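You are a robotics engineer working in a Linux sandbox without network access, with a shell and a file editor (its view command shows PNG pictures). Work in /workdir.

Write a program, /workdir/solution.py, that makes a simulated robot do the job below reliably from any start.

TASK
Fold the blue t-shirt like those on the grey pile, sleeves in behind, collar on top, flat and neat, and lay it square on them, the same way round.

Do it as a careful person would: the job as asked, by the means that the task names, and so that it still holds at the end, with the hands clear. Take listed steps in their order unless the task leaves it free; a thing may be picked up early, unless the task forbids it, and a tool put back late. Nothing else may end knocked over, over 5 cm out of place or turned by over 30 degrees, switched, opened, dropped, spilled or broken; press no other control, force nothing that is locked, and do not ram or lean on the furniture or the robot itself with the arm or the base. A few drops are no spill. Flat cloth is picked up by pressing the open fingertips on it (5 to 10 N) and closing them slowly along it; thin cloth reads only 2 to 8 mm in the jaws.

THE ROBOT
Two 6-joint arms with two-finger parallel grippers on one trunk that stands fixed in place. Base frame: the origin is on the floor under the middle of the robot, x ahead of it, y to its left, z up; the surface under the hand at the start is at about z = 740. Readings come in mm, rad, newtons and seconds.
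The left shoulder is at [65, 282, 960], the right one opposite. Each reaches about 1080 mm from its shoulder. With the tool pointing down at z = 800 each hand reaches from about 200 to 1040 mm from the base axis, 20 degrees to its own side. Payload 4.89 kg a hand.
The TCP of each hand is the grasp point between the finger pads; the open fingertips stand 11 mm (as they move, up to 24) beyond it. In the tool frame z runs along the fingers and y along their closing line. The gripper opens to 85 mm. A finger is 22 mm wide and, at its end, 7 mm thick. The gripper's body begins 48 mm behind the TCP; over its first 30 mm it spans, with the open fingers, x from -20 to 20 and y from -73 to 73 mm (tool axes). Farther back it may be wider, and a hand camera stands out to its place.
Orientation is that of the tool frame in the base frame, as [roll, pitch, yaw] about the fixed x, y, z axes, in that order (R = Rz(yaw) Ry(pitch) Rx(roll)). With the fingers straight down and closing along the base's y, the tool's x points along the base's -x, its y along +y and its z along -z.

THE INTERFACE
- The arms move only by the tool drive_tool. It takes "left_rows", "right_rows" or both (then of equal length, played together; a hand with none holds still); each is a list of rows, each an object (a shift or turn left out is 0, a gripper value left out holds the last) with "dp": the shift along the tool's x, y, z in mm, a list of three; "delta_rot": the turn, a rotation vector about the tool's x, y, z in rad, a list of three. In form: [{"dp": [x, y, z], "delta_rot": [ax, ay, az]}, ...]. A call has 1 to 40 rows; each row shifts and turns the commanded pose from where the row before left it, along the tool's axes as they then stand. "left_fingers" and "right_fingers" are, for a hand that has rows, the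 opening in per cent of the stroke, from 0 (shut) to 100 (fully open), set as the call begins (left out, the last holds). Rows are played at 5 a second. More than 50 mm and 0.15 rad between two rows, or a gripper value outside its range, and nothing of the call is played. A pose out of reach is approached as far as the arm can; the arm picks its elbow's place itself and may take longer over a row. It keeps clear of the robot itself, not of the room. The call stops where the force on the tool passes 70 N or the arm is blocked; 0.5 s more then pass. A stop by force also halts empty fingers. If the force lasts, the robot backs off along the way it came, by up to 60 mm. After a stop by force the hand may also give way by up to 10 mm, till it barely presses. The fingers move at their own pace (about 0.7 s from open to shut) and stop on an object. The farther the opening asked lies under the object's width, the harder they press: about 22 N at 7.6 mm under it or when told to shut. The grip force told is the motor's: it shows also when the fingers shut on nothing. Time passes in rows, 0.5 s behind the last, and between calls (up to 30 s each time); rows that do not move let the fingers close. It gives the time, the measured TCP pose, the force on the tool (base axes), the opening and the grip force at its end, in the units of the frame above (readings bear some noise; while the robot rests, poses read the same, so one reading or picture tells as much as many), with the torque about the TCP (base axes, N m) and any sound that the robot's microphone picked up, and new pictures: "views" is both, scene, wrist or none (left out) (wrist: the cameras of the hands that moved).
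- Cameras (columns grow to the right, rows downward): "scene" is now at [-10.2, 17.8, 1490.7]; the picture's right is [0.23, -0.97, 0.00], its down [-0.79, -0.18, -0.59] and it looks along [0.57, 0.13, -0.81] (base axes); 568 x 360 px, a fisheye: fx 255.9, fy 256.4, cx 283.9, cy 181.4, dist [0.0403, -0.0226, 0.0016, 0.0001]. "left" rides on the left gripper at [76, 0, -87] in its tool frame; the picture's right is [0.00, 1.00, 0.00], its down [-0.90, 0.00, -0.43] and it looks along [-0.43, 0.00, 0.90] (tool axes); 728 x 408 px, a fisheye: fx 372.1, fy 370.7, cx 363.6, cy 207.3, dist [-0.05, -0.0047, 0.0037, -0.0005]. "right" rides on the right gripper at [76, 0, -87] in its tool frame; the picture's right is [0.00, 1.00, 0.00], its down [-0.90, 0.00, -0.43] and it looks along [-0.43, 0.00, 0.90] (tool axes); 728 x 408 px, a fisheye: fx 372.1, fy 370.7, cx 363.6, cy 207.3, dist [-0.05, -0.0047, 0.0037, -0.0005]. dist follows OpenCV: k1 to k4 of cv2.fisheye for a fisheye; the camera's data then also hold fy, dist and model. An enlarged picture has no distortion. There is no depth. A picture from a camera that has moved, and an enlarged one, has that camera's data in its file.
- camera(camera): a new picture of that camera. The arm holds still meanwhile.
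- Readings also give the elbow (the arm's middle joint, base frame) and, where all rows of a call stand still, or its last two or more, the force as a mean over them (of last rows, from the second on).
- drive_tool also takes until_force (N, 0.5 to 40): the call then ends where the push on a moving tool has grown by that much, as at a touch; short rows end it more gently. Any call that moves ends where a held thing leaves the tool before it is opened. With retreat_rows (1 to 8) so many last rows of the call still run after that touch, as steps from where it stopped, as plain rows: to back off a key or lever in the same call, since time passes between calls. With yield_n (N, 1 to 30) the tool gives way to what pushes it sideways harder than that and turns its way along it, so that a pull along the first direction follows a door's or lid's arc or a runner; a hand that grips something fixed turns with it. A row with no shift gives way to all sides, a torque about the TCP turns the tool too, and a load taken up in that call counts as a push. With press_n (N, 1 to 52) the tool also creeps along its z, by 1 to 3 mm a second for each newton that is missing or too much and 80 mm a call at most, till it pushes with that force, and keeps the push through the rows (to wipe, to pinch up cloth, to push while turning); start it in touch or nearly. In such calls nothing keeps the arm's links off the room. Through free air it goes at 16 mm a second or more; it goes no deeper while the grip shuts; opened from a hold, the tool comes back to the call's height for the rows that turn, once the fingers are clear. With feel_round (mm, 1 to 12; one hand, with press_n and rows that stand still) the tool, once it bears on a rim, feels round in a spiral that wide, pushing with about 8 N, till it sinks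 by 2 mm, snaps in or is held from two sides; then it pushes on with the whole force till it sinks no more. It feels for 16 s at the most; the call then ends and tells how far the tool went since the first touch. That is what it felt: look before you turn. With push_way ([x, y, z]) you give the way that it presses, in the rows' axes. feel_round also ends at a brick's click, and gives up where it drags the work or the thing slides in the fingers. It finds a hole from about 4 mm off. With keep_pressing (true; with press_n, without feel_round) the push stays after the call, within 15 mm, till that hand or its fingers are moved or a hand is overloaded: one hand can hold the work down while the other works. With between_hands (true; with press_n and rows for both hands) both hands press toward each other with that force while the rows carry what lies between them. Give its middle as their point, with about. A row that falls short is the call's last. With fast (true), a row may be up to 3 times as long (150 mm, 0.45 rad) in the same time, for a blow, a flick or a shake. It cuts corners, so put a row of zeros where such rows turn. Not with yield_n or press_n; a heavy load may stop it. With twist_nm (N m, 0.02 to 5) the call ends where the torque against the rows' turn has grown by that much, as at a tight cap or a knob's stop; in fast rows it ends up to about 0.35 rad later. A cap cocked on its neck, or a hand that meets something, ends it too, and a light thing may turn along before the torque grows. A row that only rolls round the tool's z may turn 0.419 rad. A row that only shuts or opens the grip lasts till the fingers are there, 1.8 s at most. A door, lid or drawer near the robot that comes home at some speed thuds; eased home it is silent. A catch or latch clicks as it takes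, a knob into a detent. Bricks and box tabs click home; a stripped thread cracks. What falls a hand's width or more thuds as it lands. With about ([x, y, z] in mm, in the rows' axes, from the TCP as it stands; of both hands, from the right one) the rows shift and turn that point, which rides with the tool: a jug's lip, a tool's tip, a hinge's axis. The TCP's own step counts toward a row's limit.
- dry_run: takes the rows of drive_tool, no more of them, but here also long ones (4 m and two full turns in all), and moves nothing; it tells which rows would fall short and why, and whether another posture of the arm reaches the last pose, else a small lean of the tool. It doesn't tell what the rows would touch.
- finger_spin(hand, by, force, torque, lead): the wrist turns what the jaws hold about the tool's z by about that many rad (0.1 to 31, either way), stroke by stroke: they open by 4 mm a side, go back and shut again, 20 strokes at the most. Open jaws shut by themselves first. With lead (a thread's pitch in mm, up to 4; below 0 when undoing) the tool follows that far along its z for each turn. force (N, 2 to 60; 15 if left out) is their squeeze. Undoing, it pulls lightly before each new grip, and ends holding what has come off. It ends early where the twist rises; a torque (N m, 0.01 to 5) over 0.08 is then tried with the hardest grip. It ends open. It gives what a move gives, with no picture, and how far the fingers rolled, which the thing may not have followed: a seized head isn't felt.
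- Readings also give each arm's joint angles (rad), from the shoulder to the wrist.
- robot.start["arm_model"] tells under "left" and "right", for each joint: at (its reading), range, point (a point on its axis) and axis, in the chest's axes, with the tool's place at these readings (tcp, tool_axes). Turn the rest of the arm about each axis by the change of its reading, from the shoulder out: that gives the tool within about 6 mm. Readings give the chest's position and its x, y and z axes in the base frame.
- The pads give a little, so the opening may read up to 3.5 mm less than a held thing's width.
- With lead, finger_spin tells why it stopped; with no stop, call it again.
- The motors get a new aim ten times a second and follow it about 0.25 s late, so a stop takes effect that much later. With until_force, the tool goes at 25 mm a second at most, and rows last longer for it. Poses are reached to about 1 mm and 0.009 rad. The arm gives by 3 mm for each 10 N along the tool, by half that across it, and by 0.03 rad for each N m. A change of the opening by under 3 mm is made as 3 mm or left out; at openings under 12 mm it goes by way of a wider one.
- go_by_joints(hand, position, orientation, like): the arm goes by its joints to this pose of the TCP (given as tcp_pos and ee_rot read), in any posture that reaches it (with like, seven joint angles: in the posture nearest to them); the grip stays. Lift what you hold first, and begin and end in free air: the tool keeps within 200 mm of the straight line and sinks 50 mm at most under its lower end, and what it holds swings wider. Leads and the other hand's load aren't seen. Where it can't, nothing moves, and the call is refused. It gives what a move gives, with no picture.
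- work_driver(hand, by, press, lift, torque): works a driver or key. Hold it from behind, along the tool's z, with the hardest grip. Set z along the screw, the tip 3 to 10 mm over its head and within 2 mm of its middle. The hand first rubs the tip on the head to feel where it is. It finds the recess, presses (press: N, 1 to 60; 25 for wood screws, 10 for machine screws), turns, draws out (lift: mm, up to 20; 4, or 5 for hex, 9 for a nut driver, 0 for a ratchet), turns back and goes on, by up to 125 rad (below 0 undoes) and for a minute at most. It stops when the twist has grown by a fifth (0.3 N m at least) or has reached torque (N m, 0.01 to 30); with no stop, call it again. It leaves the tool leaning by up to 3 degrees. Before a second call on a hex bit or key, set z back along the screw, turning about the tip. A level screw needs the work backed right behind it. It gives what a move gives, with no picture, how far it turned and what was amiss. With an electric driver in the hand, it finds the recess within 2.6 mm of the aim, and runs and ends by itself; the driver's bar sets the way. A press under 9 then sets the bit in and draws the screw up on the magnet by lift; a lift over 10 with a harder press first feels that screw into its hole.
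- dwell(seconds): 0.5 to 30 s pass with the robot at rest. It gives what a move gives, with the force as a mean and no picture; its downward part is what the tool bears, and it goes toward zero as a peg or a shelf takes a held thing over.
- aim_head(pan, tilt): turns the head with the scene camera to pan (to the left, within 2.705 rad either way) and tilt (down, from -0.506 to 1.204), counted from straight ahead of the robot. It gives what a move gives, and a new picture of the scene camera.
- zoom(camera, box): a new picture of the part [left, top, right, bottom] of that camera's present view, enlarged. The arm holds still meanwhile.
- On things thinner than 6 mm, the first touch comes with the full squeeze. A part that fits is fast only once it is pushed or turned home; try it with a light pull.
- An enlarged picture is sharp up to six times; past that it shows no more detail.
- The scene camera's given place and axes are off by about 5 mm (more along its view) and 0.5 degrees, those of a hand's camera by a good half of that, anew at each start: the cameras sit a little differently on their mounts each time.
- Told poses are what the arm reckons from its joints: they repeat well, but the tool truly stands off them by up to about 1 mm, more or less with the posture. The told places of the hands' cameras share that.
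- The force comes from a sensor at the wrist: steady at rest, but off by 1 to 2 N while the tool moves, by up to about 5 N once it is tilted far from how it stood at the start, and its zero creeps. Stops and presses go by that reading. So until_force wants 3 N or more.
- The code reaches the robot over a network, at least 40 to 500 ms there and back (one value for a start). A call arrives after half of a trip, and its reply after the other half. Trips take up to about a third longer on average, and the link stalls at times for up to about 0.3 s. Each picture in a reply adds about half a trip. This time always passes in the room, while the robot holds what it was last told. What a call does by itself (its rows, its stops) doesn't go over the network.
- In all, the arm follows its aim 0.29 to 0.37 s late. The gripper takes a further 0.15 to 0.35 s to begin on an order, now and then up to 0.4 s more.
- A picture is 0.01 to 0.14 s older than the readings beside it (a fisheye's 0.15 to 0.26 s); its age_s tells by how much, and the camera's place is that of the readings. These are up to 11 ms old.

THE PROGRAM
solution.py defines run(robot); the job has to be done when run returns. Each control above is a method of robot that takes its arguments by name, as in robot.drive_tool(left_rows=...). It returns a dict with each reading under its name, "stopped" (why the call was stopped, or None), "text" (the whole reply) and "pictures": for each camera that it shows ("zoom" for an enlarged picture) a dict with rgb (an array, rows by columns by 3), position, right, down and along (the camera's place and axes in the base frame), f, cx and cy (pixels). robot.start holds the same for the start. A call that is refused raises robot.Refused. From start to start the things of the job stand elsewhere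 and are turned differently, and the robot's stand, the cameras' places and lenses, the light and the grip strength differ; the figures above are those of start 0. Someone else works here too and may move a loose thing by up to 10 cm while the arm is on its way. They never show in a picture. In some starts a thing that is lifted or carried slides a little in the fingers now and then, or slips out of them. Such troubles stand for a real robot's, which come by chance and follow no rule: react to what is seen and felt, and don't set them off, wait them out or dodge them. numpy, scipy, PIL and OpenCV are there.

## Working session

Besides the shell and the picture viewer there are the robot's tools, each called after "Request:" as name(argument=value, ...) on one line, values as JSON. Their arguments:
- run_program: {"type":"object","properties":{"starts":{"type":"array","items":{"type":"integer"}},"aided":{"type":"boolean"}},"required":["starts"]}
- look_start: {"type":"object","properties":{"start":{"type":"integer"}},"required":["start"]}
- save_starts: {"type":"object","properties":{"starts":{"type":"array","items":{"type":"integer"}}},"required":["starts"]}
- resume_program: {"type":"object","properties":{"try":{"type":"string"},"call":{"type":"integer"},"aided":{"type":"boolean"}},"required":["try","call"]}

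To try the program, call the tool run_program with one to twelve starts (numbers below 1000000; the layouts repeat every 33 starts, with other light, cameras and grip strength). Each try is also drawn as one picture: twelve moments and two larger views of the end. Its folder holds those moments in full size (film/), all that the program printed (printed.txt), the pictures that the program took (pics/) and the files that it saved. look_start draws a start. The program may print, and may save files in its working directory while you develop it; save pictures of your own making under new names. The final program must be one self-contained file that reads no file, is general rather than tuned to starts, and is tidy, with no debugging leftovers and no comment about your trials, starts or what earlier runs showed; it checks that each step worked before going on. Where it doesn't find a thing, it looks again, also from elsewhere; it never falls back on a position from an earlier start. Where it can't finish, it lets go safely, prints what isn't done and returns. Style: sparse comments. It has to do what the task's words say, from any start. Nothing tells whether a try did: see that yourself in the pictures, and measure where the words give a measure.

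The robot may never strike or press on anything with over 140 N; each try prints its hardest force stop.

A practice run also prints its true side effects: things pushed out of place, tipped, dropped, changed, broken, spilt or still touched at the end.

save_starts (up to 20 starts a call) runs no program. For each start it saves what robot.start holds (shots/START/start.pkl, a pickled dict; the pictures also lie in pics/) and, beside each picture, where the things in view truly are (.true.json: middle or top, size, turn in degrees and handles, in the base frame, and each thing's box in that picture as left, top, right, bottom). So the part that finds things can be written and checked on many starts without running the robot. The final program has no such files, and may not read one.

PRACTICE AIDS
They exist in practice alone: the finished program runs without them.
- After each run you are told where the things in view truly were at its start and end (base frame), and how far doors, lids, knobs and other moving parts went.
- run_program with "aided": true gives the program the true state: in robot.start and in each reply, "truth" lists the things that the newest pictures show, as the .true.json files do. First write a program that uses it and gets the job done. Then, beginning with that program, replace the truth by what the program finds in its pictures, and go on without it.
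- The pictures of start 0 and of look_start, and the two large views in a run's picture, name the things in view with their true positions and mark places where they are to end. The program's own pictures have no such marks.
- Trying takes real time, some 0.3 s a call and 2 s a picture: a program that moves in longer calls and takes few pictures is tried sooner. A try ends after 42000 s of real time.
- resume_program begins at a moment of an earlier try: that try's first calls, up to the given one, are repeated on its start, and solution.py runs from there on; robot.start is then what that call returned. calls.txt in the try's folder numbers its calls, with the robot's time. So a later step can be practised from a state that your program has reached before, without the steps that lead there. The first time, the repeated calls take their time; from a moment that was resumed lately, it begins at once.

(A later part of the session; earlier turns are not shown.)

```bash
cd /workdir/dev && cat job.py
```

```text
class Job(PileHandler):
    """Spreads the heap, folds the sides and then the lower half under, and lays the shirt on the pile."""

    # The steps allowed in all, and those that it takes to fold the shirt anew.
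    STEPS, REFOLD = 60, 12

    def __init__(self, robot):
        super().__init__(robot)
        self.shirt = self.collar = None
        # Where a true corner of the shirt is known to lie, and whether the shirt lies in a line between two.
        self.corner, self.lined = None, False
        self.expected, self.sides = None, 0

    def look(self, scene=None, z=TABLE + 3):
        room = self.room
        room.update(self.park() if scene is None else scene)
        shirt = room.whole(z).blue()
        if shirt is None:
            room.update(room.survey())
            shirt = room.whole(z).blue()
        if shirt and z < PILE_TOP and self.on_pile(shirt, 0.55):
            z = PILE_TOP + 12
            shirt = room.whole(z).blue()
        self.shirt = shirt and room.close(shirt.inside, z).blue()
        if self.shirt is None:
            raise Hopeless("the blue shirt is not to be seen on the table")
        snap(self, 'look')

    def shows_front(self, pattern):
        self.room.close(pattern.at(np.array([0, 0, 200, 200]), np.array([-130, 130, 130, -130])), TABLE, 10)
        log('   seam', round(pattern.neck_seam(self.room.zoom), 2))
        return pattern.neck_seam(self.room.zoom) > 0.95

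    def point(self, tip):
        """The spot nearest to a tip of the cloth where the fingers have level ground."""
        room, inward = self.room, self.shirt.inward(tip)
        xys = tip + np.outer(np.arange(21, 90, 8), inward)
        xy = xys[np.argmax(np.minimum(room.plan.read(room.from_other, xys), np.abs(room.plan.read(room.from_pile, xys))) > 24)]
        return Spot(xy, heading(across(inward)), np.pi / 2, tip - xy)

    def line_out(self, corner):
        """Hangs the shirt from a corner, or else from any point, and lays it in a line."""
        shirt = self.shirt
        merit = 40 * np.minimum(shirt.normals @ unit(-shirt.centre) + 0.3, 0) + 70 * shirt.sharpness(shirt.points)
        if corner is not None:
            merit -= np.linalg.norm(shirt.points - corner, axis=1)
        lines = {h: self.plan_line(h) for h in HANDS}
        for tip in shirt.points[np.argsort(-merit)[12 * self.misses::3]]:
            for hand in sorted((h for h in HANDS if lines[h]), key=lambda h: SIDE[h] * (-150 - tip[1])):
                spots = {hand: self.point(tip)}
                for grip in self.grips(spots, above=8.0):
                    way_up = self.body.paths([grip[0], lines[hand][0]], grip[1])[hand]
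                    if self.refuge(hand, way_up, self.PARKED[other(hand)]) is None:
                        break
                    self.pinch(spots, grip, shirt)
                    self.lay_line(hand, lines[hand])
                    self.lined = corner is not None and np.linalg.norm(tip - corner) < 70
                    return
        raise Hopeless("the shirt lies out of reach")

    def lay_line(self, hand, legs):
        """The point that hangs lowest is a true corner, and it ends the line."""
        self.go({hand: self.lifted(hand, self.body.now[hand], 90), "speed": 250}, *legs)
        end = self.body.tip(hand)[:2]
        self.look(self.let_go())
        self.corner = self.shirt.points[np.argmax(np.linalg.norm(self.shirt.points - end, axis=1))]

    def plan_line(self, hand, length=660.0):
        """Legs that let the shirt hang from one hand and lay it along the table or, with no length, in a heap."""
        room = self.room
        xs, ys = np.arange(max(room.near + 150, 440), room.near + 380, 30), room.middle + np.arange(-300, 400, 25)
        middles = np.stack(np.meshgrid(xs, ys), -1).reshape(-1, 2)
        clearance = room.clearance(middles[:, None] + np.outer(np.linspace(-1, 1, 15), [0, length / 2 + 40])).min(1)
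        cost = 0.1 * np.abs(middles - [min(room.near + 270, 740), room.middle + 60]) @ [2, 0.5] - np.minimum(clearance, 80)
        for middle in middles[np.argsort(cost)][:60]:
            ends = {h: middle + [0, SIDE[h] * length / 2] for h in HANDS}
            if length and not any(self.grips({h: Spot(xy, 0.0, 0.6) for h, xy in ends.items()})):
                continue
            for first, last in ((ends[hand], ends[other(hand)]), (ends[other(hand)], ends[hand])):
                legs = self.legs({hand: self.body.arms[hand].bearing(middle)}, ({hand: first}, 720, 0, {"speed": 550}),
                                 ({hand: first}, 720, 0, {"rows": 2}), ({hand: last + 0.12 * (first - last)}, 60, 0, {"speed": 450}),
                                 ({hand: last}, 10, 0, {"speed": 300}))
                if legs and all(self.apart({hand: leg[hand], other(hand): self.aside(other(hand))}, 35) for leg in legs):
                    return legs
        return None

    def placements(self, holds, marks, aim):
        """Places on the table for two hands, the best first.

        Holds and marks lie ahead and to the left of a common middle, which should be near x = aim. A mark also
        has the clearance that it needs and may name the hand that has to reach it, from no farther than its last number.
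        """
        room = self.room
        middles = np.stack(np.meshgrid(np.arange(aim - 180, aim + 181, 15), room.middle + np.arange(-350, 450, 10)), -1).reshape(-1, 2)
        found = []
        for angle in np.arange(-3, 4) * 0.06:
            cost = 0.15 * np.abs(middles[:, 0] - aim) + 90 * abs(angle)
            margin = np.full(len(middles), 40.0)
            for ahead, left, need, hand, reach in marks:
                xy = middles + spun([ahead, left], angle)
                spare = room.clearance(xy) - need
                margin = np.minimum(margin, spare)
                cost += 1.5 * np.maximum(-spare, 0) + 2 * np.maximum(xy[:, 0] - room.far + (95 if hand else 20), 0)
                cost += 2 * np.maximum(room.near + need + 15 - xy[:, 0], 0)
                if hand:
                    r = np.linalg.norm(xy - self.body.arms[hand].base[:2], axis=1)
                    cost += 0.4 * np.maximum(r - reach + 70, 0)
                    cost += 2 * (np.maximum(r - reach, 0) + np.maximum(self.NEAREST + 25 - r, 0) + np.maximum(room.right + 150 - xy[:, 1], 0))
            cost -= 0.4 * margin
            found += [(cost[k], {h: middles[k] + spun(holds[h], angle) for h in HANDS}) for k in np.argsort(cost)[2 * np.arange(16)**2]]
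        return sorted(found, key=lambda each: each[0])

    def lay_out(self, spots, places, hang, going=1, span=None, longest=None):
        """Hangs the shirt from two spots and lays it down going away from the robot (1) or toward it (-1).

        With longest, the hands first draw the cloth taut. Returns where they let go, or None if there was no way to do it.
        """
        b = self.body

        def plan(low, held, span, widths):
            yaws = {h: low[h][3] - heading(held["left"] - held["right"]) for h in HANDS}
            for cost, ends in places(span):
                along, middle = unit(ends["left"] - ends["right"]), (ends["left"] + ends["right"]) / 2
                pair = lambda back, width: {h: middle + going * back * across(along) + SIDE[h] * width / 2 * along for h in HANDS}
                twist = heading(along)
                down = self.legs(yaws, (pair(90, span), 55, twist, {"speed": 400}), (pair(0, span), 8, twist, {"speed": 200}))
                for back in np.arange(min(hang + 70, middle[0] - 250 if going > 0 else 999), hang - 170, -30) if down else ():
                    up = self.legs(yaws, (pair(back, widths[-1]), hang + 30, twist, {"speed": 500}))
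                    if up:
                        up.insert(0, dict(up[0], **{h: up[0][h] + [*(SIDE[h] * (widths[0] - widths[-1]) / 2 * along), 0, 0, 0, 0] for h in HANDS}))
                    if up and self.free(up + down, up[0]):
                        log('   lay', going, round(cost), *ends.values(), 'back', round(back), 'lean', *[np.hypot(*l[h][4:]).round(1) for l in up + down for h in HANDS])
                        return up, down
            return None

        def first_plan(low, held):
            apart = np.linalg.norm(held["left"] - held["right"])
            return plan(low, held, span, (min(apart, span) - 20, longest)) if longest else plan(low, held, apart + 16, (apart + 16,))

        for grip in islice(self.grips(spots, above=8.0 if longest else 5.0), 3):
            planned = first_plan(grip[1], {h: s.xy for h, s in spots.items()})
            if planned:
                break
        else:
            return None
        held = self.pinch(spots, grip, self.shirt)
        low = dict(b.now)
        up, down = first_plan(low, held) or planned
        self.go(dict({h: self.lifted(h, low[h], 80) for h in HANDS}, speed=250), up[0])
        if longest:
            self.go(dict(up[1], speed=60), until_force=4.0)
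            span = np.linalg.norm(b.tip("left") - b.tip("right")) - 10
            log('   span', round(span))
            planned = plan(low, held, span, (span,))
            if planned is None:
                raise Again("no room to lay the shirt")
            up, down = planned
        self.go(up[0], {"rows": 1}, *down)
        ends = {h: b.tip(h)[:2] for h in HANDS}
        self.look(self.let_go())
        return ends

    def by_ends(self):
        """Spreads a shirt that lies in a line from its two ends."""
        def places(span):
            holds = {h: (0, SIDE[h] * span / 2) for h in HANDS}
            marks = [(*holds[h], 50, h, self.LEANING - 25) for h in HANDS]
            marks += [(-back, a, 20, None, 0) for back, wide in ((0, 150), (220, 250), (425, 130)) for a in (-wide, wide)]
            return self.placements(holds, marks, np.clip(self.room.near + 490, 780, min(1020, self.room.far - 100)))

        ends = sorted(self.shirt.ends(), key=lambda xy: -xy[1])
        if ends[0][1] - ends[1][1] < 450 or not self.lay_out(dict(zip(HANDS, map(self.point, ends))), places, 490, 1, 770, 860):
            return False
        # What hung lowest is a true corner too, and less twisted than those that were held.
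        (a, b), points = self.shirt.ends(), self.shirt.points
        depths = np.minimum(np.abs((points - a) @ across(unit(b - a))), 300)
        self.corner = points[np.argmax(depths + 450 * self.shirt.sharpness(points))]
        return True

    def by_side(self, pattern, side, shoulder, hem, flip, open_side):
        """Lays the shirt across the table from two spots on one side; what lies beyond them ends under it unless it flips."""
        holds = spun(np.array([shoulder.xy, hem.xy]) - pattern.origin, -pattern.angle) * [1, side]
        if hem.outward is not None:
            holds[1] = LENGTH - 22, 212
        order = HANDS if shoulder.xy[1] > hem.xy[1] else HANDS[::-1]
        for top, bottom in (order, order[::-1])[:1 + (abs(pattern.down[1]) < 0.5)]:
            going = side * SIDE[top] * (-1 if flip else 1)

            def places(span):
                middle = holds.mean(0)
                spot = lambda down, aside: (going * (aside - middle[1]), SIDE[bottom] * (down - middle[0]) * span / np.linalg.norm(holds[1] - holds[0]))
                marks = [(*spot(*xy), 32, h, self.LEANING) for h, xy in zip((top, bottom), holds)]
                marks += [(*spot(d, a), 32, h, self.UPRIGHT + 40) for h, d in ((top, 55), (bottom, 672)) for a in open_side]
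                marks += [(*spot(d, a), 3, None, 0) for d, a in ((0, 75), (0, -75), (LENGTH, 143), (LENGTH, -220), *product((200, 450, LENGTH), (-100, 60)))]
                centre = max(self.room.near + (300 if going > 0 else 230), 540)
                return self.placements({top: spot(*holds[0]), bottom: spot(*holds[1])}, marks, centre + going * middle[1])

            stretch = {} if hem.outward is None else {"span": np.linalg.norm(holds[1] - holds[0]), "longest": 680}
            log('   side', side, 'flip', flip, 'top', top, 'going', going, holds.round().tolist())
            ends = self.lay_out({top: shoulder, bottom: hem}, places, holds[0, 1] + 370, going, **stretch)
            if ends:
                down = unit(ends[bottom] - ends[top])
                self.expected = ends[top] - spun([holds[0, 0], going * SIDE[top] * holds[0, 1]], heading(down)), heading(down)
                return True
        return False

    def lay_again(self, pattern, flip):
        """Takes the better side by its shoulder and its hem corner, which lets the other side fall open."""
        for side in sorted((1, -1), key=lambda s: -pattern.share(aside=(75 * s, 400 * s))):
            corner = pattern.at(LENGTH, 245 * side)
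            tip = self.shirt.tip(corner, unit(corner - pattern.at(400, 0)), 170)
            for aside in (185, 150, 230, 105) if tip is not None else ():
                if pattern.share((0, 150), (side * (aside - 35), side * (aside + 35))) > 0.8:
                    xy = pattern.at(np.interp(aside, HALF[3:7, 1], HALF[3:7, 0]), side * aside)
                    xy = xy - pattern.down * (np.nan_to_num(self.shirt.edge(xy, -pattern.down)) - 24)
                    hem = self.point(tip)
                    line = heading(across(hem.xy - xy))
                    if self.by_side(pattern, side, Spot(xy, line, 1.1), hem._replace(line=line), flip, (-143, -215)):
                        return True
        return False

    def fold_line(self, pattern, asides):
        """The spots on a lengthwise fold line next to the shoulder and to the hem."""
        spots = []
        for down, aside, out, inset in ((33, asides[0], -1, 22), (LENGTH, asides[1], 1, 18)):
            xy = pattern.at(down, aside)
            insets = np.arange(inset, 110, 8)
            line = xy + np.outer(np.nan_to_num(self.shirt.edge(xy, out * pattern.down)) - insets, out * pattern.down)
            room = np.minimum(*(self.room.clearance(line + s * across(pattern.down)) for s in (-36, 36)))
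            spots.append(Spot(line[np.argmax(room > 26)], pattern.angle + np.pi / 2))
        return spots

    def fold_first(self, pattern):
        """Lifts the shirt by the fold line of a side that lies open and lays it with that side under it."""
        for side in sorted((1, -1), key=lambda s: -pattern.at(345, 200 * s)[0]):
            spots = self.fold_line(pattern, side * (STRIP / 2 + [-1, 15]))
            if pattern.lies_open(side) and self.by_side(pattern, side, *spots, False, (-STRIP[0] / 2,)):
                return True
        return False

    def tuck(self, spots, toward):
        """Folds under: pinches the fold line at both ends, lifts it till the flap hangs and brings it back."""
        def plan(low, held):
            taut = {h: xy + 8 * unit(xy - held[other(h)]) for h, xy in held.items()}
            ways = ((20, 30, {"speed": 150}), (235, 225, {"speed": 300}), (235, 225, {"rows": 2}),
                    (190, 200, {"speed": 200}), (30, 45, {"speed": 250}), (6, 8, {"speed": 110}))
            legs = self.legs({h: low[h][3] for h in HANDS},
< truncated lines 250-271 >
...+ 2 - 6 * side * across(pattern.down)[0]
        ends = np.array([widths[:2].mean(), widths[-2:].mean()])
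        return ends - STRIP / 2, np.abs(widths - np.linspace(*ends, len(widths))).max()

    def folded_side(self, pattern):
        """The side that lies folded under along its line while the other lies open."""
        for side in (1, -1):
            log('   widths', side, pattern.widths(side).round().astype(int), pattern.lies_open(side))
            error, bend = self.fold_error(pattern, side)
            if np.all(np.abs(error) < [17, 24]) and bend < 30 and pattern.lies_open(-side, 24):
                return side
        return None

    def fold_second(self, pattern, first):
        asides = -first * (STRIP / 2 - 0.7 * self.fold_error(pattern, first)[0])
        self.collar = -pattern.down
        return self.tuck(self.fold_line(pattern, asides), first * across(pattern.down))

    def cross_line(self, folded, down, hands, ratio):
        """Spots for both hands that far from the collar end, that part of the width apart."""
        middle, out = folded.at(0, folded.length / 2 - down), across(folded.collar)
        probe = middle + (down > folded.length - 60) * 25 * folded.collar
        left, right = (folded.width / 2 + np.nan_to_num(folded.shape.edge(probe + s * folded.width / 2 * out, s * out)) for s in (1, -1))
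        return {hand: Spot(middle + (left - right + side * ratio * (left + right)) / 2 * out, heading(folded.collar))
                for hand, side in zip(hands, (1, -1))}

    def plan_carry(self, low, held, collar, hang, place, top, peel):
        """Legs that let the shirt hang from both hands and lay it at the place, the collar first."""
        twist = heading(place.collar) - heading(collar)
        middle = (held["left"] + held["right"]) / 2
        arms = {h: xy - middle + 6 * unit(xy - middle) for h, xy in held.items()}
        pair = lambda xy, angle: {h: xy + spun(arms[h], angle) for h in HANDS}
        first, last, high = middle + peel * collar, place.at(0, 30), hang + 85
        ways = [(pair(middle, 0), self.room.ground(middle) - TABLE + 35, 0, {"speed": 120}), (pair(first, 0), hang + 15, 0, {"speed": 250}),
                (pair(first, 0), high, 0, {"speed": 200})]
        ways += [(pair(first + t * (last - first), t * twist), high, t * twist, {"rows": 2}) for t in (1 - np.cos(np.arange(1, 9) * np.pi / 8)) / 2]
        ways += [(pair(last, twist), top + hang + 40, twist, {"rows": 4}), (pair(last, twist), top + hang + 5, twist, {"speed": 150})]
        ways += [(pair(place.at(0, d - hang), twist), top + h, twist, {"speed": v}) for d, h, v in ((45, 50, 200), (0, 14, 100))]
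        legs = self.legs({h: low[h][3] for h in HANDS}, *ways, rolls={h: low[h][4:] @ way(low[h][3]) for h in HANDS})
        return legs if legs and self.free(legs, low) else None

    def choose_carry(self, lines, collar, hang, opening, places, top, length, count=40):
        """The first place that can be reached from one of the lines, with its spots, grip, peel and legs."""
        choices = [(spots, list(islice(self.grips(spots, opening=opening, above=12.0), count))) for spots in lines]
        for place in places:
            for spots, grips in choices:
                crossed = (spots["left"].xy - spots["right"].xy) @ across(collar) < 0 and place.collar @ collar < 0.5
                for grip, peel in product(() if crossed else grips, (250, 150, 50, -100)):
                    plan = partial(self.plan_carry, collar=collar, hang=hang, place=place.moved(length / 2 * place.collar), top=top, peel=peel)
                    legs = plan(grip[1], {h: s.xy for h, s in spots.items()})
                    if legs:
                        return place, spots, grip, plan, legs
        return None

    def carry(self, folded, down, ratio, opening, places, top, length):
        """Takes the shirt by a line across it and lays it on the first place in reach, its part beyond the line under it."""
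        lines = [self.cross_line(folded, down, hands, ratio) for hands in (HANDS, HANDS[::-1])]
        choice = self.choose_carry(lines, folded.collar, down - opening / 2 + 3, opening, places, top, length)
        if choice is None:
            log('   OUT OF REACH')
            return False
        place, spots, grip, plan, legs = choice
        log('   carry', *[s.xy.round() for s in spots.values()], place.centre.round(), place.collar, plan.keywords['peel'], *[legs[k][h][4:].round(1) for k in (0, 11, -1) for h in HANDS])
        self.go(self.PARKED)
        held = self.pinch(spots, grip, folded.shape, opening)
        log('   held', *[self.body.read(h, "gripper_width") for h in HANDS])
        if min(self.body.read(h, "gripper_width") for h in HANDS) < 4.8 and self.misses < 2:
            raise Again("only the top layer is held")
        legs = plan(self.body.now, held) or legs
        self.go(*legs[:12])
        self.go(*legs[12:])
        self.collar = place.collar
        self.look(self.let_go(), TABLE + top + 12)
        return True

    def free_places(self):
        """Places on the table from which the folded shirt can be carried onto the pile, those like the pile's first."""
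        room = self.room
        centres = np.stack(np.meshgrid(room.near + np.arange(110, 480, 20), np.arange(-300, 460, 20)), -1).reshape(-1, 2)
        goals = [goal for thrift in (0.15, 0.42, 2.0) for goal in [self.within_reach(thrift=thrift)] if goal]
        if not goals:
            raise Hopeless("the pile cannot be brought within reach")
        for to, goal in product((self.home.collar, way(0), way(-np.pi / 2), way(np.pi / 2)), goals):
            rim = np.stack([Place(centres, to).at(a, b) for a in (-140, 0, 140) for b in (-215, -90, 90, 190)], 1)
            spare = np.minimum(room.plan.read(room.from_other, rim) + 10, room.plan.read(self.swept(goal), rim) - 15).min(1)
            spare = np.minimum(spare, rim[..., 0].min(1) - room.near + 20 * round(abs(to[1])))
            cost = self.strain(centres, to, 860) + 4 * np.maximum(15 - spare, 0) - 0.5 * np.minimum(spare, 50)
            for k in np.argsort(cost)[np.arange(7)**2]:
                place = Place(centres[k], to)
                line = {h: Spot(place.at(72 * SIDE[h], -175), heading(to)) for h in HANDS}
                if spare[k] > -15 and self.choose_carry([line], to, 330, 60.0, [goal], PILE_TOP - TABLE, FOLDED, 6):
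                    yield place

    def strip(self):
        """The shirt with both sides folded under, if it lies so."""
        strip = Folded(self.shirt, self.collar)
        fault = strip.fault((STRIP[0] - 15, STRIP[1] + 26), (LENGTH - 30, LENGTH + 30))
        return None if fault else strip

    def packet(self, z, width=WIDTH, slack=0):
        """The shirt folded across as well, as a hand camera sees it, and what is wrong with it."""
        plan = self.misses < 3 and self.overhead(Place(self.shirt.centre, self.collar), z)
        shirt = plan and plan.blue()
        packet = Folded(shirt or self.shirt, self.collar)
        top(self, packet)
        limits = np.array([-22 - slack, 22 + slack])
        return packet, packet.fault(width + limits, FOLDED + limits)

    def fold_across(self, strip):
        return self.carry(strip, FOLDED + 2, 0.54, 75.0, self.free_places(), 0.0, FOLDED)

    def stack(self, packet, on_pile):
        """Lays the folded shirt on the pile or, where the hands cannot manage that, at a better place on the table."""
        room = self.room
        take = packet, packet.length - 28, 0.58, 60.0
        if not on_pile:
            self.check_pile()
            goal = self.within_reach(packet.shape)
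            if goal:
                self.slide(goal.centre)
            room.update(self.park())
        # The cloth comes to lie a little ahead of where it is aimed.
        return (self.carry(*take, [room.pile.moved(-12 * room.pile.collar)], PILE_TOP - TABLE, packet.length)
                or self.carry(*take, self.free_places(), 0.0, packet.length))

    def off_pile(self, packet):
        """How far the folded shirt's edges are from the pile's, at most."""
        shift = self.uncovered(packet.shape)
        log('   uncovered', shift.round())
        if np.linalg.norm(shift) > 12:
            self.room.pile = self.room.pile.moved(shift)
        aside, along = self.room.pile.own(packet.shape.points)
        edges = np.array([aside.max(), -aside.min(), along.max(), -along.min()]) - np.repeat([WIDTH, FOLDED], 2) / 2
        log('PLACED', 'edges', edges.round(), 'ang', round(np.degrees(wrap(heading(packet.collar) - heading(self.room.pile.collar))), 1))
        print(f"On the pile: {np.ptp(aside):.0f} x {np.ptp(along):.0f} mm, edges within {np.abs(edges).max():.0f} mm of the pile's")
        return np.abs(edges).max()

    def spread(self):
        """One step toward a shirt that lies front up with both sides folded under; returns whether that was the last."""
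        shirt, pattern = self.shirt, Pattern(self.shirt, self.room.near, self.expected)
        corner, lined = self.corner, self.lined
        log('   expected', self.expected, pattern.origin, pattern.angle)
        self.corner, self.lined, self.expected = None, False, None
        snap(self, 'fit', pattern)
        log('   merit', round(pattern.quality, 2), 'area', round(shirt.area / 1000))
        if pattern.quality > 0.28 and shirt.area > 140e3 and self.misses < 3:
            self.sides += 1
            front, first = self.shows_front(pattern), self.folded_side(pattern)
            if front and first and abs(pattern.down[1]) > 0.9 and self.fold_second(pattern, first):
                return True
            if front and self.sides < 11 and self.fold_first(pattern):
                return False
            if self.sides < 8 and (self.lay_again(pattern, not front) or self.lay_again(pattern, front)):
                return False
            corner = pattern.corner() if corner is None else corner
        self.sides = 0
        try:
            if not (lined and self.misses < 2 and self.by_ends()):
                self.line_out(corner)
        except Again:
            if not self.lifted_off():
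                self.corner, self.lined = corner, lined
            raise
        return False

    def lifted_off(self):
        return [h for h in self.holding if self.body.now[h][2] > TABLE + 150]

    def on_pile(self, shirt, share=0.3):
        room = self.room
        return room.pile is not None and np.mean(room.plan.read(room.from_pile, shirt.inside[::20]) < 0) > share

    def fold(self):
        """Goes by what the shirt looks like after each step, and spreads it anew where a fold went wrong.

        Returns what is left undone, if anything.
        """
        stage, lays = "heap", 0
        for left in range(self.STEPS, 0, -1):
            try:
                if self.misses:
                    self.recover()
                if stage == "heap":
                    if self.home is None:
                        self.find_pile()
                    if self.misses < 3:
                        self.make_room(self.on_pile(self.shirt))
                    self.look()
                    stage, lays = "loose", 0
                elif stage == "loose":
                    stage = "strip" if self.spread() else "loose"
                elif stage == "strip":
                    strip = self.misses < 5 and self.strip()
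                    stage = "folded" if strip and self.fold_across(strip) else "loose"
                elif stage == "folded":
                    on_pile = self.on_pile(self.shirt)
                    packet, fault = self.packet(PILE_TOP + 8) if on_pile else self.packet(TABLE + 8, WIDTH - 10, 3)
                    off = on_pile and self.off_pile(packet) > 21
                    if on_pile and (not (fault or off) or left < self.REFOLD):
                        self.overlay = packet.centre - self.room.pile.centre
                        stage, flaw = "stacked", fault or off and "it does not lie square on the pile"
                    elif (fault and left >= self.REFOLD) or lays > 2 or self.misses > 4 or not self.stack(packet, on_pile):
                        print("Folding anew:", fault or "it cannot be laid square on the pile")
                        log('REDO', fault)
                        stage = "heap"
                    else:
                        lays += 1
                else:
                    self.slide(self.home.centre, laden=True)
                    self.look(z=PILE_TOP + 12)
                    packet, fault = self.packet(PILE_TOP + 8, slack=14)
                    log('   uncovered', self.uncovered(packet.shape).round())
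                    if np.linalg.norm(self.uncovered(packet.shape)) > 30:
                        fault = "it has slid on the pile"
                    if not fault or left < self.REFOLD:
                        return flaw or fault
                    print("Folding anew:", fault)
                    stage = "heap"
                self.misses = 0
            except (Again, ValueError, self.robot.Refused) as trouble:
                log('AGAIN', trouble, *([] if isinstance(trouble, Again) else ['CRASH', __import__('traceback').format_exc()]))
                print("Trying again:", trouble)
                self.misses += 1
        return "it could not be folded and laid on the pile"

    def recover(self):
        """Puts down what the hands still hold and looks again."""
        b = self.body
        hands = [h for h in self.lifted_off() if b.read(h, "gripper_width") >= 0.7]
        lines = {h: self.misses < 4 and self.plan_line(h) or self.plan_line(h, 0.0) for h in hands}
        lines = {h: legs for h, legs in lines.items() if legs}
        if lines and self.misses < 7:
            hand = min(lines, key=lambda h: np.linalg.norm(lines[h][0][h][:2] - b.now[h][:2]))
            idle, self.holding = other(hand), {hand}
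            b.play(b.paths([{idle: b.now[idle], "rows": 3}, {idle: self.aside(idle)}]), **{idle + "_fingers": 50})
            self.lay_line(hand, lines[hand])
            return
        if hands:
            b.play(b.paths([{h: np.r_[b.now[h][:2], TABLE + 140, b.now[h][3:]] for h in hands}]), until_force=15)
        self.holding = {h for h in HANDS if h in hands or b.now[h][2] < TABLE + 150}
        self.look(self.let_go(60.0) if self.holding else None)

    def begin(self):
        self.body.play(self.body.paths([self.PARKED]))
        self.look(self.room.survey())

    def tidy_up(self):
        """Empties the hands, returns the pile and parks the hands; returns whether the pile is in its place."""
        placed = True
        for attempt in range(3 if self.home else 0):
            try:
                if self.holding or attempt:
                    self.recover()
                placed = self.slide(self.home.centre, self.on_pile(self.shirt))
                break
            except (Again, Hopeless, ValueError, self.robot.Refused):
                placed = False
        self.park()
        return placed
```

```bash
cd /workdir/dev && sed -n 246,275p job.py; cat main.py; cat pile.py
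```

```text
            taut = {h: xy + 8 * unit(xy - held[other(h)]) for h, xy in held.items()}
            ways = ((20, 30, {"speed": 150}), (235, 225, {"speed": 300}), (235, 225, {"rows": 2}),
                    (190, 200, {"speed": 200}), (30, 45, {"speed": 250}), (6, 8, {"speed": 110}))
            legs = self.legs({h: low[h][3] for h in HANDS},
                             *(({h: xy + by * toward for h, xy in taut.items()}, height, 0, pace) for by, height, pace in ways))
            return legs if legs and self.free(legs, low) else None

        order = HANDS if spots[0].xy[1] > spots[1].xy[1] else HANDS[::-1]
        for hands in (order, order[::-1]):
            both = dict(zip(hands, spots))
            for grip in islice(self.grips(both), 6):
                legs = plan(grip[1], {h: s.xy for h, s in both.items()})
                if legs:
                    log('   tuck', *[s.xy for s in spots], hands)
                    held = self.pinch(both, grip, self.shirt)
                    legs = plan(self.body.now, held) or legs
                    self.go(*legs[:3])
                    self.go(*legs[3:])
                    self.look(self.let_go(), TABLE + 6)
                    return True
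        return False

    def fold_error(self, pattern, side):
        """By how much that side is too wide at the shoulder and at the hem, and how far it is from straight."""
        # Seen from the head, a raised fold seems farther off than it is.
        widths = pattern.widths(side) + 2 - 6 * side * across(pattern.down)[0]
        ends = np.array([widths[:2].mean(), widths[-2:].mean()])
        return ends - STRIP / 2, np.abs(widths - np.linspace(*ends, len(widths))).max()

    def folded_side(self, pattern):


def run(robot):
    job = Job(robot)
    try:
        job.begin()
        undone = job.fold()
    except (Again, Hopeless, ValueError, robot.Refused) as trouble:
        undone = str(trouble)
    if not job.tidy_up():
        print("Not done: the grey pile is not back in its place")
    print(f"Not done with the blue shirt: {undone}" if undone else "The blue shirt lies folded on the pile")


class PileHandler(Hands):
    """Finds the grey pile, slides it to where it is needed and puts it back."""

    # The stretch of table that the flat shirt and the hands at its ends need.
    GAP = 920.0

    def __init__(self, robot):
        super().__init__(robot)
        self.home = None
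        self.overlay = np.zeros(2)

    def overhead(self, place, z):
        """A plan of the place from a hand's camera; None where no hand gets above it."""
        hands = HANDS if place.centre[1] > 0 else HANDS[::-1]
        for height, hand, back, side in product((420, 340), hands, (90, 30, 150), (1, -1)):
            yaw = heading(place.collar) + side * SIDE[hand] * np.pi / 2
            over = self.poses({hand: place.centre - back * way(yaw)}, height, {hand: yaw})
            if over and np.linalg.norm(over[hand][4:]) < 0.5:
                self.go(over, {"rows": 2}, views="wrist", **{hand + "_fingers": 100})
                return Plan(self.body.state["pictures"][hand], place.centre - 300, place.centre + 300, z)
        return None

    def see_pile(self, place):
        """The pile as a hand camera sees it near that place; None where it does not show whole."""
        for _ in range(2):
            plan = self.overhead(place, PILE_TOP - 7)
            grey = plan and plan.grey()
            if grey is None:
                return None
            pile = Folded(grey, self.home and self.home.collar)
            log('   pile', pile.centre, pile.collar, round(pile.width), round(pile.length), round(pile.notch))
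            if pile.like_pile() and np.linalg.norm(pile.centre - place.centre) < 45:
                return pile
            if np.linalg.norm(grey.centre - place.centre) < 15:
                break
            place = Place(grey.centre, pile.collar if pile.like_pile() else place.collar)
        return None

    def find_pile(self):
        room = self.room
        guesses = [[room.near + 260, room.middle + dy] for dy in (-450, -700, 450)]
        for xy in guesses if room.grey is None else [room.grey.centre] + guesses:
            self.home = room.pile = self.see_pile(Place(np.array(xy), way(0)))
            if room.pile:
                return
        raise Hopeless("the grey pile was not found")

    def check_pile(self):
        self.room.pile = self.see_pile(self.room.pile) or self.room.pile

    def uncovered(self, shirt):
        """The shift of the pile from its supposed place, told by grey cloth that shows beside the shirt on it."""
        pile, plan = self.room.pile, shirt.plan
        beside = plan.distance(shirt.mask)
        grey = plan.grey(2500, (beside < 60) & (plan.xy[..., 0] > self.room.near + 10))
        if grey is None or beside[grey.mask].min() > 6:
            return np.zeros(2)
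        beyond = lambda d, half: max(d.max() - half, 0) + min(d.min() + half, 0)
        return pile.at(*map(beyond, pile.own(grey.inside), (WIDTH / 2, FOLDED / 2))) - pile.centre

    def plan_push(self, pile, shift, laden):
        """Legs that push the pile by one side of its lowest shirt with both open fingertips."""
        b, ahead, by = self.body, unit(shift), np.linalg.norm(shift)
        quarter = int(round(heading(spun(ahead, -heading(pile.collar))) / (np.pi / 2)))
        normal = spun(pile.collar, quarter * np.pi / 2)
        side = pile.centre - ahead * (FOLDED / 2 - 6, WIDTH / 2, FOLDED / 2 - 14, WIDTH / 2)[quarter] / (ahead @ normal)
        for lean, hand, turn in product((0.27, 0.12, 0.38, 0) if laden else (0.2, 0, 0.38, -0.25, -0.5, -0.7), HANDS[::-1], (np.pi, 0)):
            own = b.arms[hand].bearing(side)
            yaw = own + wrap(heading(normal) + turn - own)
            tip = lambda d, z: tipped(at(side + (d - 11 * np.cos(lean)) * ahead, TABLE + z + 11 * abs(lean)), yaw, lean * normal, 85.0)
            legs = [{hand: tip(-36, 150)}, {hand: tip(-36, 5), "speed": 250}, {hand: tip(by, 5), "speed": 110},
                    {hand: tip(by - 30, 5), "speed": 200}, {hand: tip(by - 45, 150), "speed": 300}]
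            path = np.array(b.paths(legs[1:], legs[0])[hand])
            wrists = path[:, :3] - Arm.HAND * frame(path)[..., 2]
            if abs(yaw - own) < 2.8 and b.reaches(hand, path, 8.0).all() and wrists[:, 0].min() > 240:
                clear = all(self.room.clear(*b.balls(hand, v), pile=False) for v in path[::2])
                if clear and self.refuge(hand, path[[0, -1]], self.PARKED[other(hand)]) is not None:
                    return hand, legs
        return None

    def lanes(self, xy):
        """Axes for pushing: the pile's own, turned a little toward the table's."""
        angle = heading(self.home.collar)
        return Place(xy, way(angle - np.clip(angle, -0.3, 0.3)))

    def pushes(self, pile, goal, laden):
        """The shifts that take the pile to the goal, in an order that the hands can manage; None if there is none."""
        lanes = self.lanes(pile.centre)
        aside, along = lanes.own(goal)
        aside, along = aside * across(lanes.collar), along * lanes.collar
        routes = [(aside, along), (along, aside)][::1 if aside @ aside > along @ along else -1]
        # The pile's far end is easiest to reach straight ahead of the right arm.
        part = np.clip((self.body.arms["right"].base[1] - pile.centre[1]) / (aside[1] or 1), 0, 1)
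        for route in routes + [(part * aside, along, (1 - part) * aside)]:
            shifts = [s for s in route if np.linalg.norm(s) > 19]
            stops = [pile.moved(sum(shifts[:k], np.zeros(2))) for k in range(len(shifts) + 1)]
            if all(self.stands(stop) for stop in stops[1:]) and all(self.plan_push(*step, laden) for step in zip(stops, shifts)):
                return shifts
        return None

    def stands(self, pile):
        room, corners = self.room, pile.corners()
        rim = (corners + np.roll(corners, 1, 0)) / 2
        return (pile.centre[0] > room.near + 80 and corners[:, 0].max() < room.far - 20 and corners[:, 1].min() > room.right + 20
                and room.plan.read(room.from_other, np.vstack([corners, rim])).min() > 15)

    def can_slide(self, goal, laden):
        """Whether the pile can go there and, laden or not, home again, even if it overshoots."""
        pile, home = self.room.pile, self.home.centre
        beyond = goal + np.clip(goal - home, -20, 20)
        return (self.pushes(pile, goal, False) is not None
                and all(self.pushes(Place(xy, pile.collar), home, laden) is not None for xy in (goal, beyond)))

    def slide(self, goal, laden=False):
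        """Pushes the pile to the goal; returns whether it got there."""
        room = self.room
        for _ in range(6):
            shifts = self.pushes(room.pile, goal, laden)
            if not shifts:
                break
            hand, legs = self.plan_push(room.pile, shifts[0], laden)
            log('   push', hand, shifts[0].round(), 'lean', legs[0][hand][4:])
            idle = {other(hand): self.refuge(hand, [leg[hand] for leg in legs], self.PARKED[other(hand)])}
            if idle[other(hand)] is not None:
                self.go(idle)
            self.go(legs[0], **{hand + "_fingers": 100})
            self.sink({hand: legs[1][hand]}, 45)
            self.go(*legs[2:])
            room.pile = room.pile.moved(shifts[0])
            room.pile = (self.see_stack() if laden else self.see_pile(room.pile)) or room.pile
        return np.linalg.norm(room.pile.centre - goal) < 35

    def see_stack(self):
        """The pile's place, told by a folded shirt that covers it."""
        plan = self.overhead(self.room.pile, PILE_TOP + 8)
        shirt = plan and plan.blue()
        stack = shirt and Folded(shirt, self.room.pile.collar)
        return Place(stack.centre - self.overlay, self.room.pile.collar) if stack and stack.like_pile() else None

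    def make_room(self, laden):
        """Slides the pile aside where it leaves too little of the table for the flat shirt."""
        room, home = self.room, self.home
        ys = home.centre[1] + np.arange(0, 1200, 10)
        taken = room.plan.read(room.from_other, np.c_[np.full(len(ys), room.near + 420), ys]) < 0
        lack = self.GAP - (ys[taken].min(initial=ys[-1]) - home.corners()[:, 1].max())
        goals = [self.lanes(home.centre).at(-by, 0) for by in np.arange(lack, 35, -20)]
        goal = next((g for g in goals if self.can_slide(g, False)), home.centre)
        log('   lack', round(lack), 'goal', goal.round())
        if np.linalg.norm(goal - room.pile.centre) > 40:
            self.slide(goal, laden)

    def strain(self, centres, collar, farthest):
        """How far beyond their easy reach the hands have to go to lay a folded shirt at these places."""
        reaches = [np.linalg.norm(Place(centres, collar).at(70 * SIDE[h], along) - self.body.arms[h].base[:2], axis=-1)
                   for h in HANDS for along in (-160, 200)]
        return sum(np.maximum(r - farthest, 0) + np.maximum(370 - r, 0) for r in reaches)

    def can_lay(self, place):
        """Whether both hands reach high over the collar end of a pile at that place, and down to its other end."""
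        yaws = dict.fromkeys(HANDS, heading(place.collar) - np.pi / 2)
        yaws["left"] += np.pi
        rolls = dict.fromkeys(HANDS, -0.15)
        return all(self.poses({h: place.at(66 * SIDE[h], along) for h in HANDS}, height, yaws, None, rolls)
                   for along, height in ((225, 480), (225, 380), (-160, 50)))

    def within_reach(self, shirt=None, thrift=0.15):
        """A place near its own where both hands can work over the pile, clear of the shirt."""
        home = self.home
        aside, along = (g.ravel() for g in np.meshgrid(np.arange(-100, 660, 20), np.arange(-240, 1, 20)))
        goals = self.lanes(home.centre).at(aside, along)
        cost = self.strain(goals, home.collar, 930) + thrift * np.abs(aside + 100 * (thrift > 1)) + 0.25 * np.abs(along) + 25 * (along < 0)
        cost += 10 * (np.linalg.norm(goals - self.room.pile.centre, axis=1) > 14)
        likely = (self.strain(goals, home.collar, 1030) < 130) & (goals[:, 0] > self.room.near + 100)
        for goal in goals[likely][np.argsort(cost[likely])]:
            place = Place(goal, home.collar)
            if shirt is None or self.room.plan.read(self.swept(place), shirt.points).min() > 12:
                if self.stands(place) and self.can_lay(place) and self.can_slide(goal, True):
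                    return place
        return None

    def swept(self, place):
        """The distance from what the pile passes over on its way to that place."""
        pile, plan, lanes = self.room.pile, self.room.plan, self.lanes(self.room.pile.centre)
        aside, along = lanes.own(place.centre)
        return plan.distance(plan.filled(np.vstack([Place(lanes.at(a, b), pile.collar).corners() for a in (0, aside) for b in (0, along)])))
```

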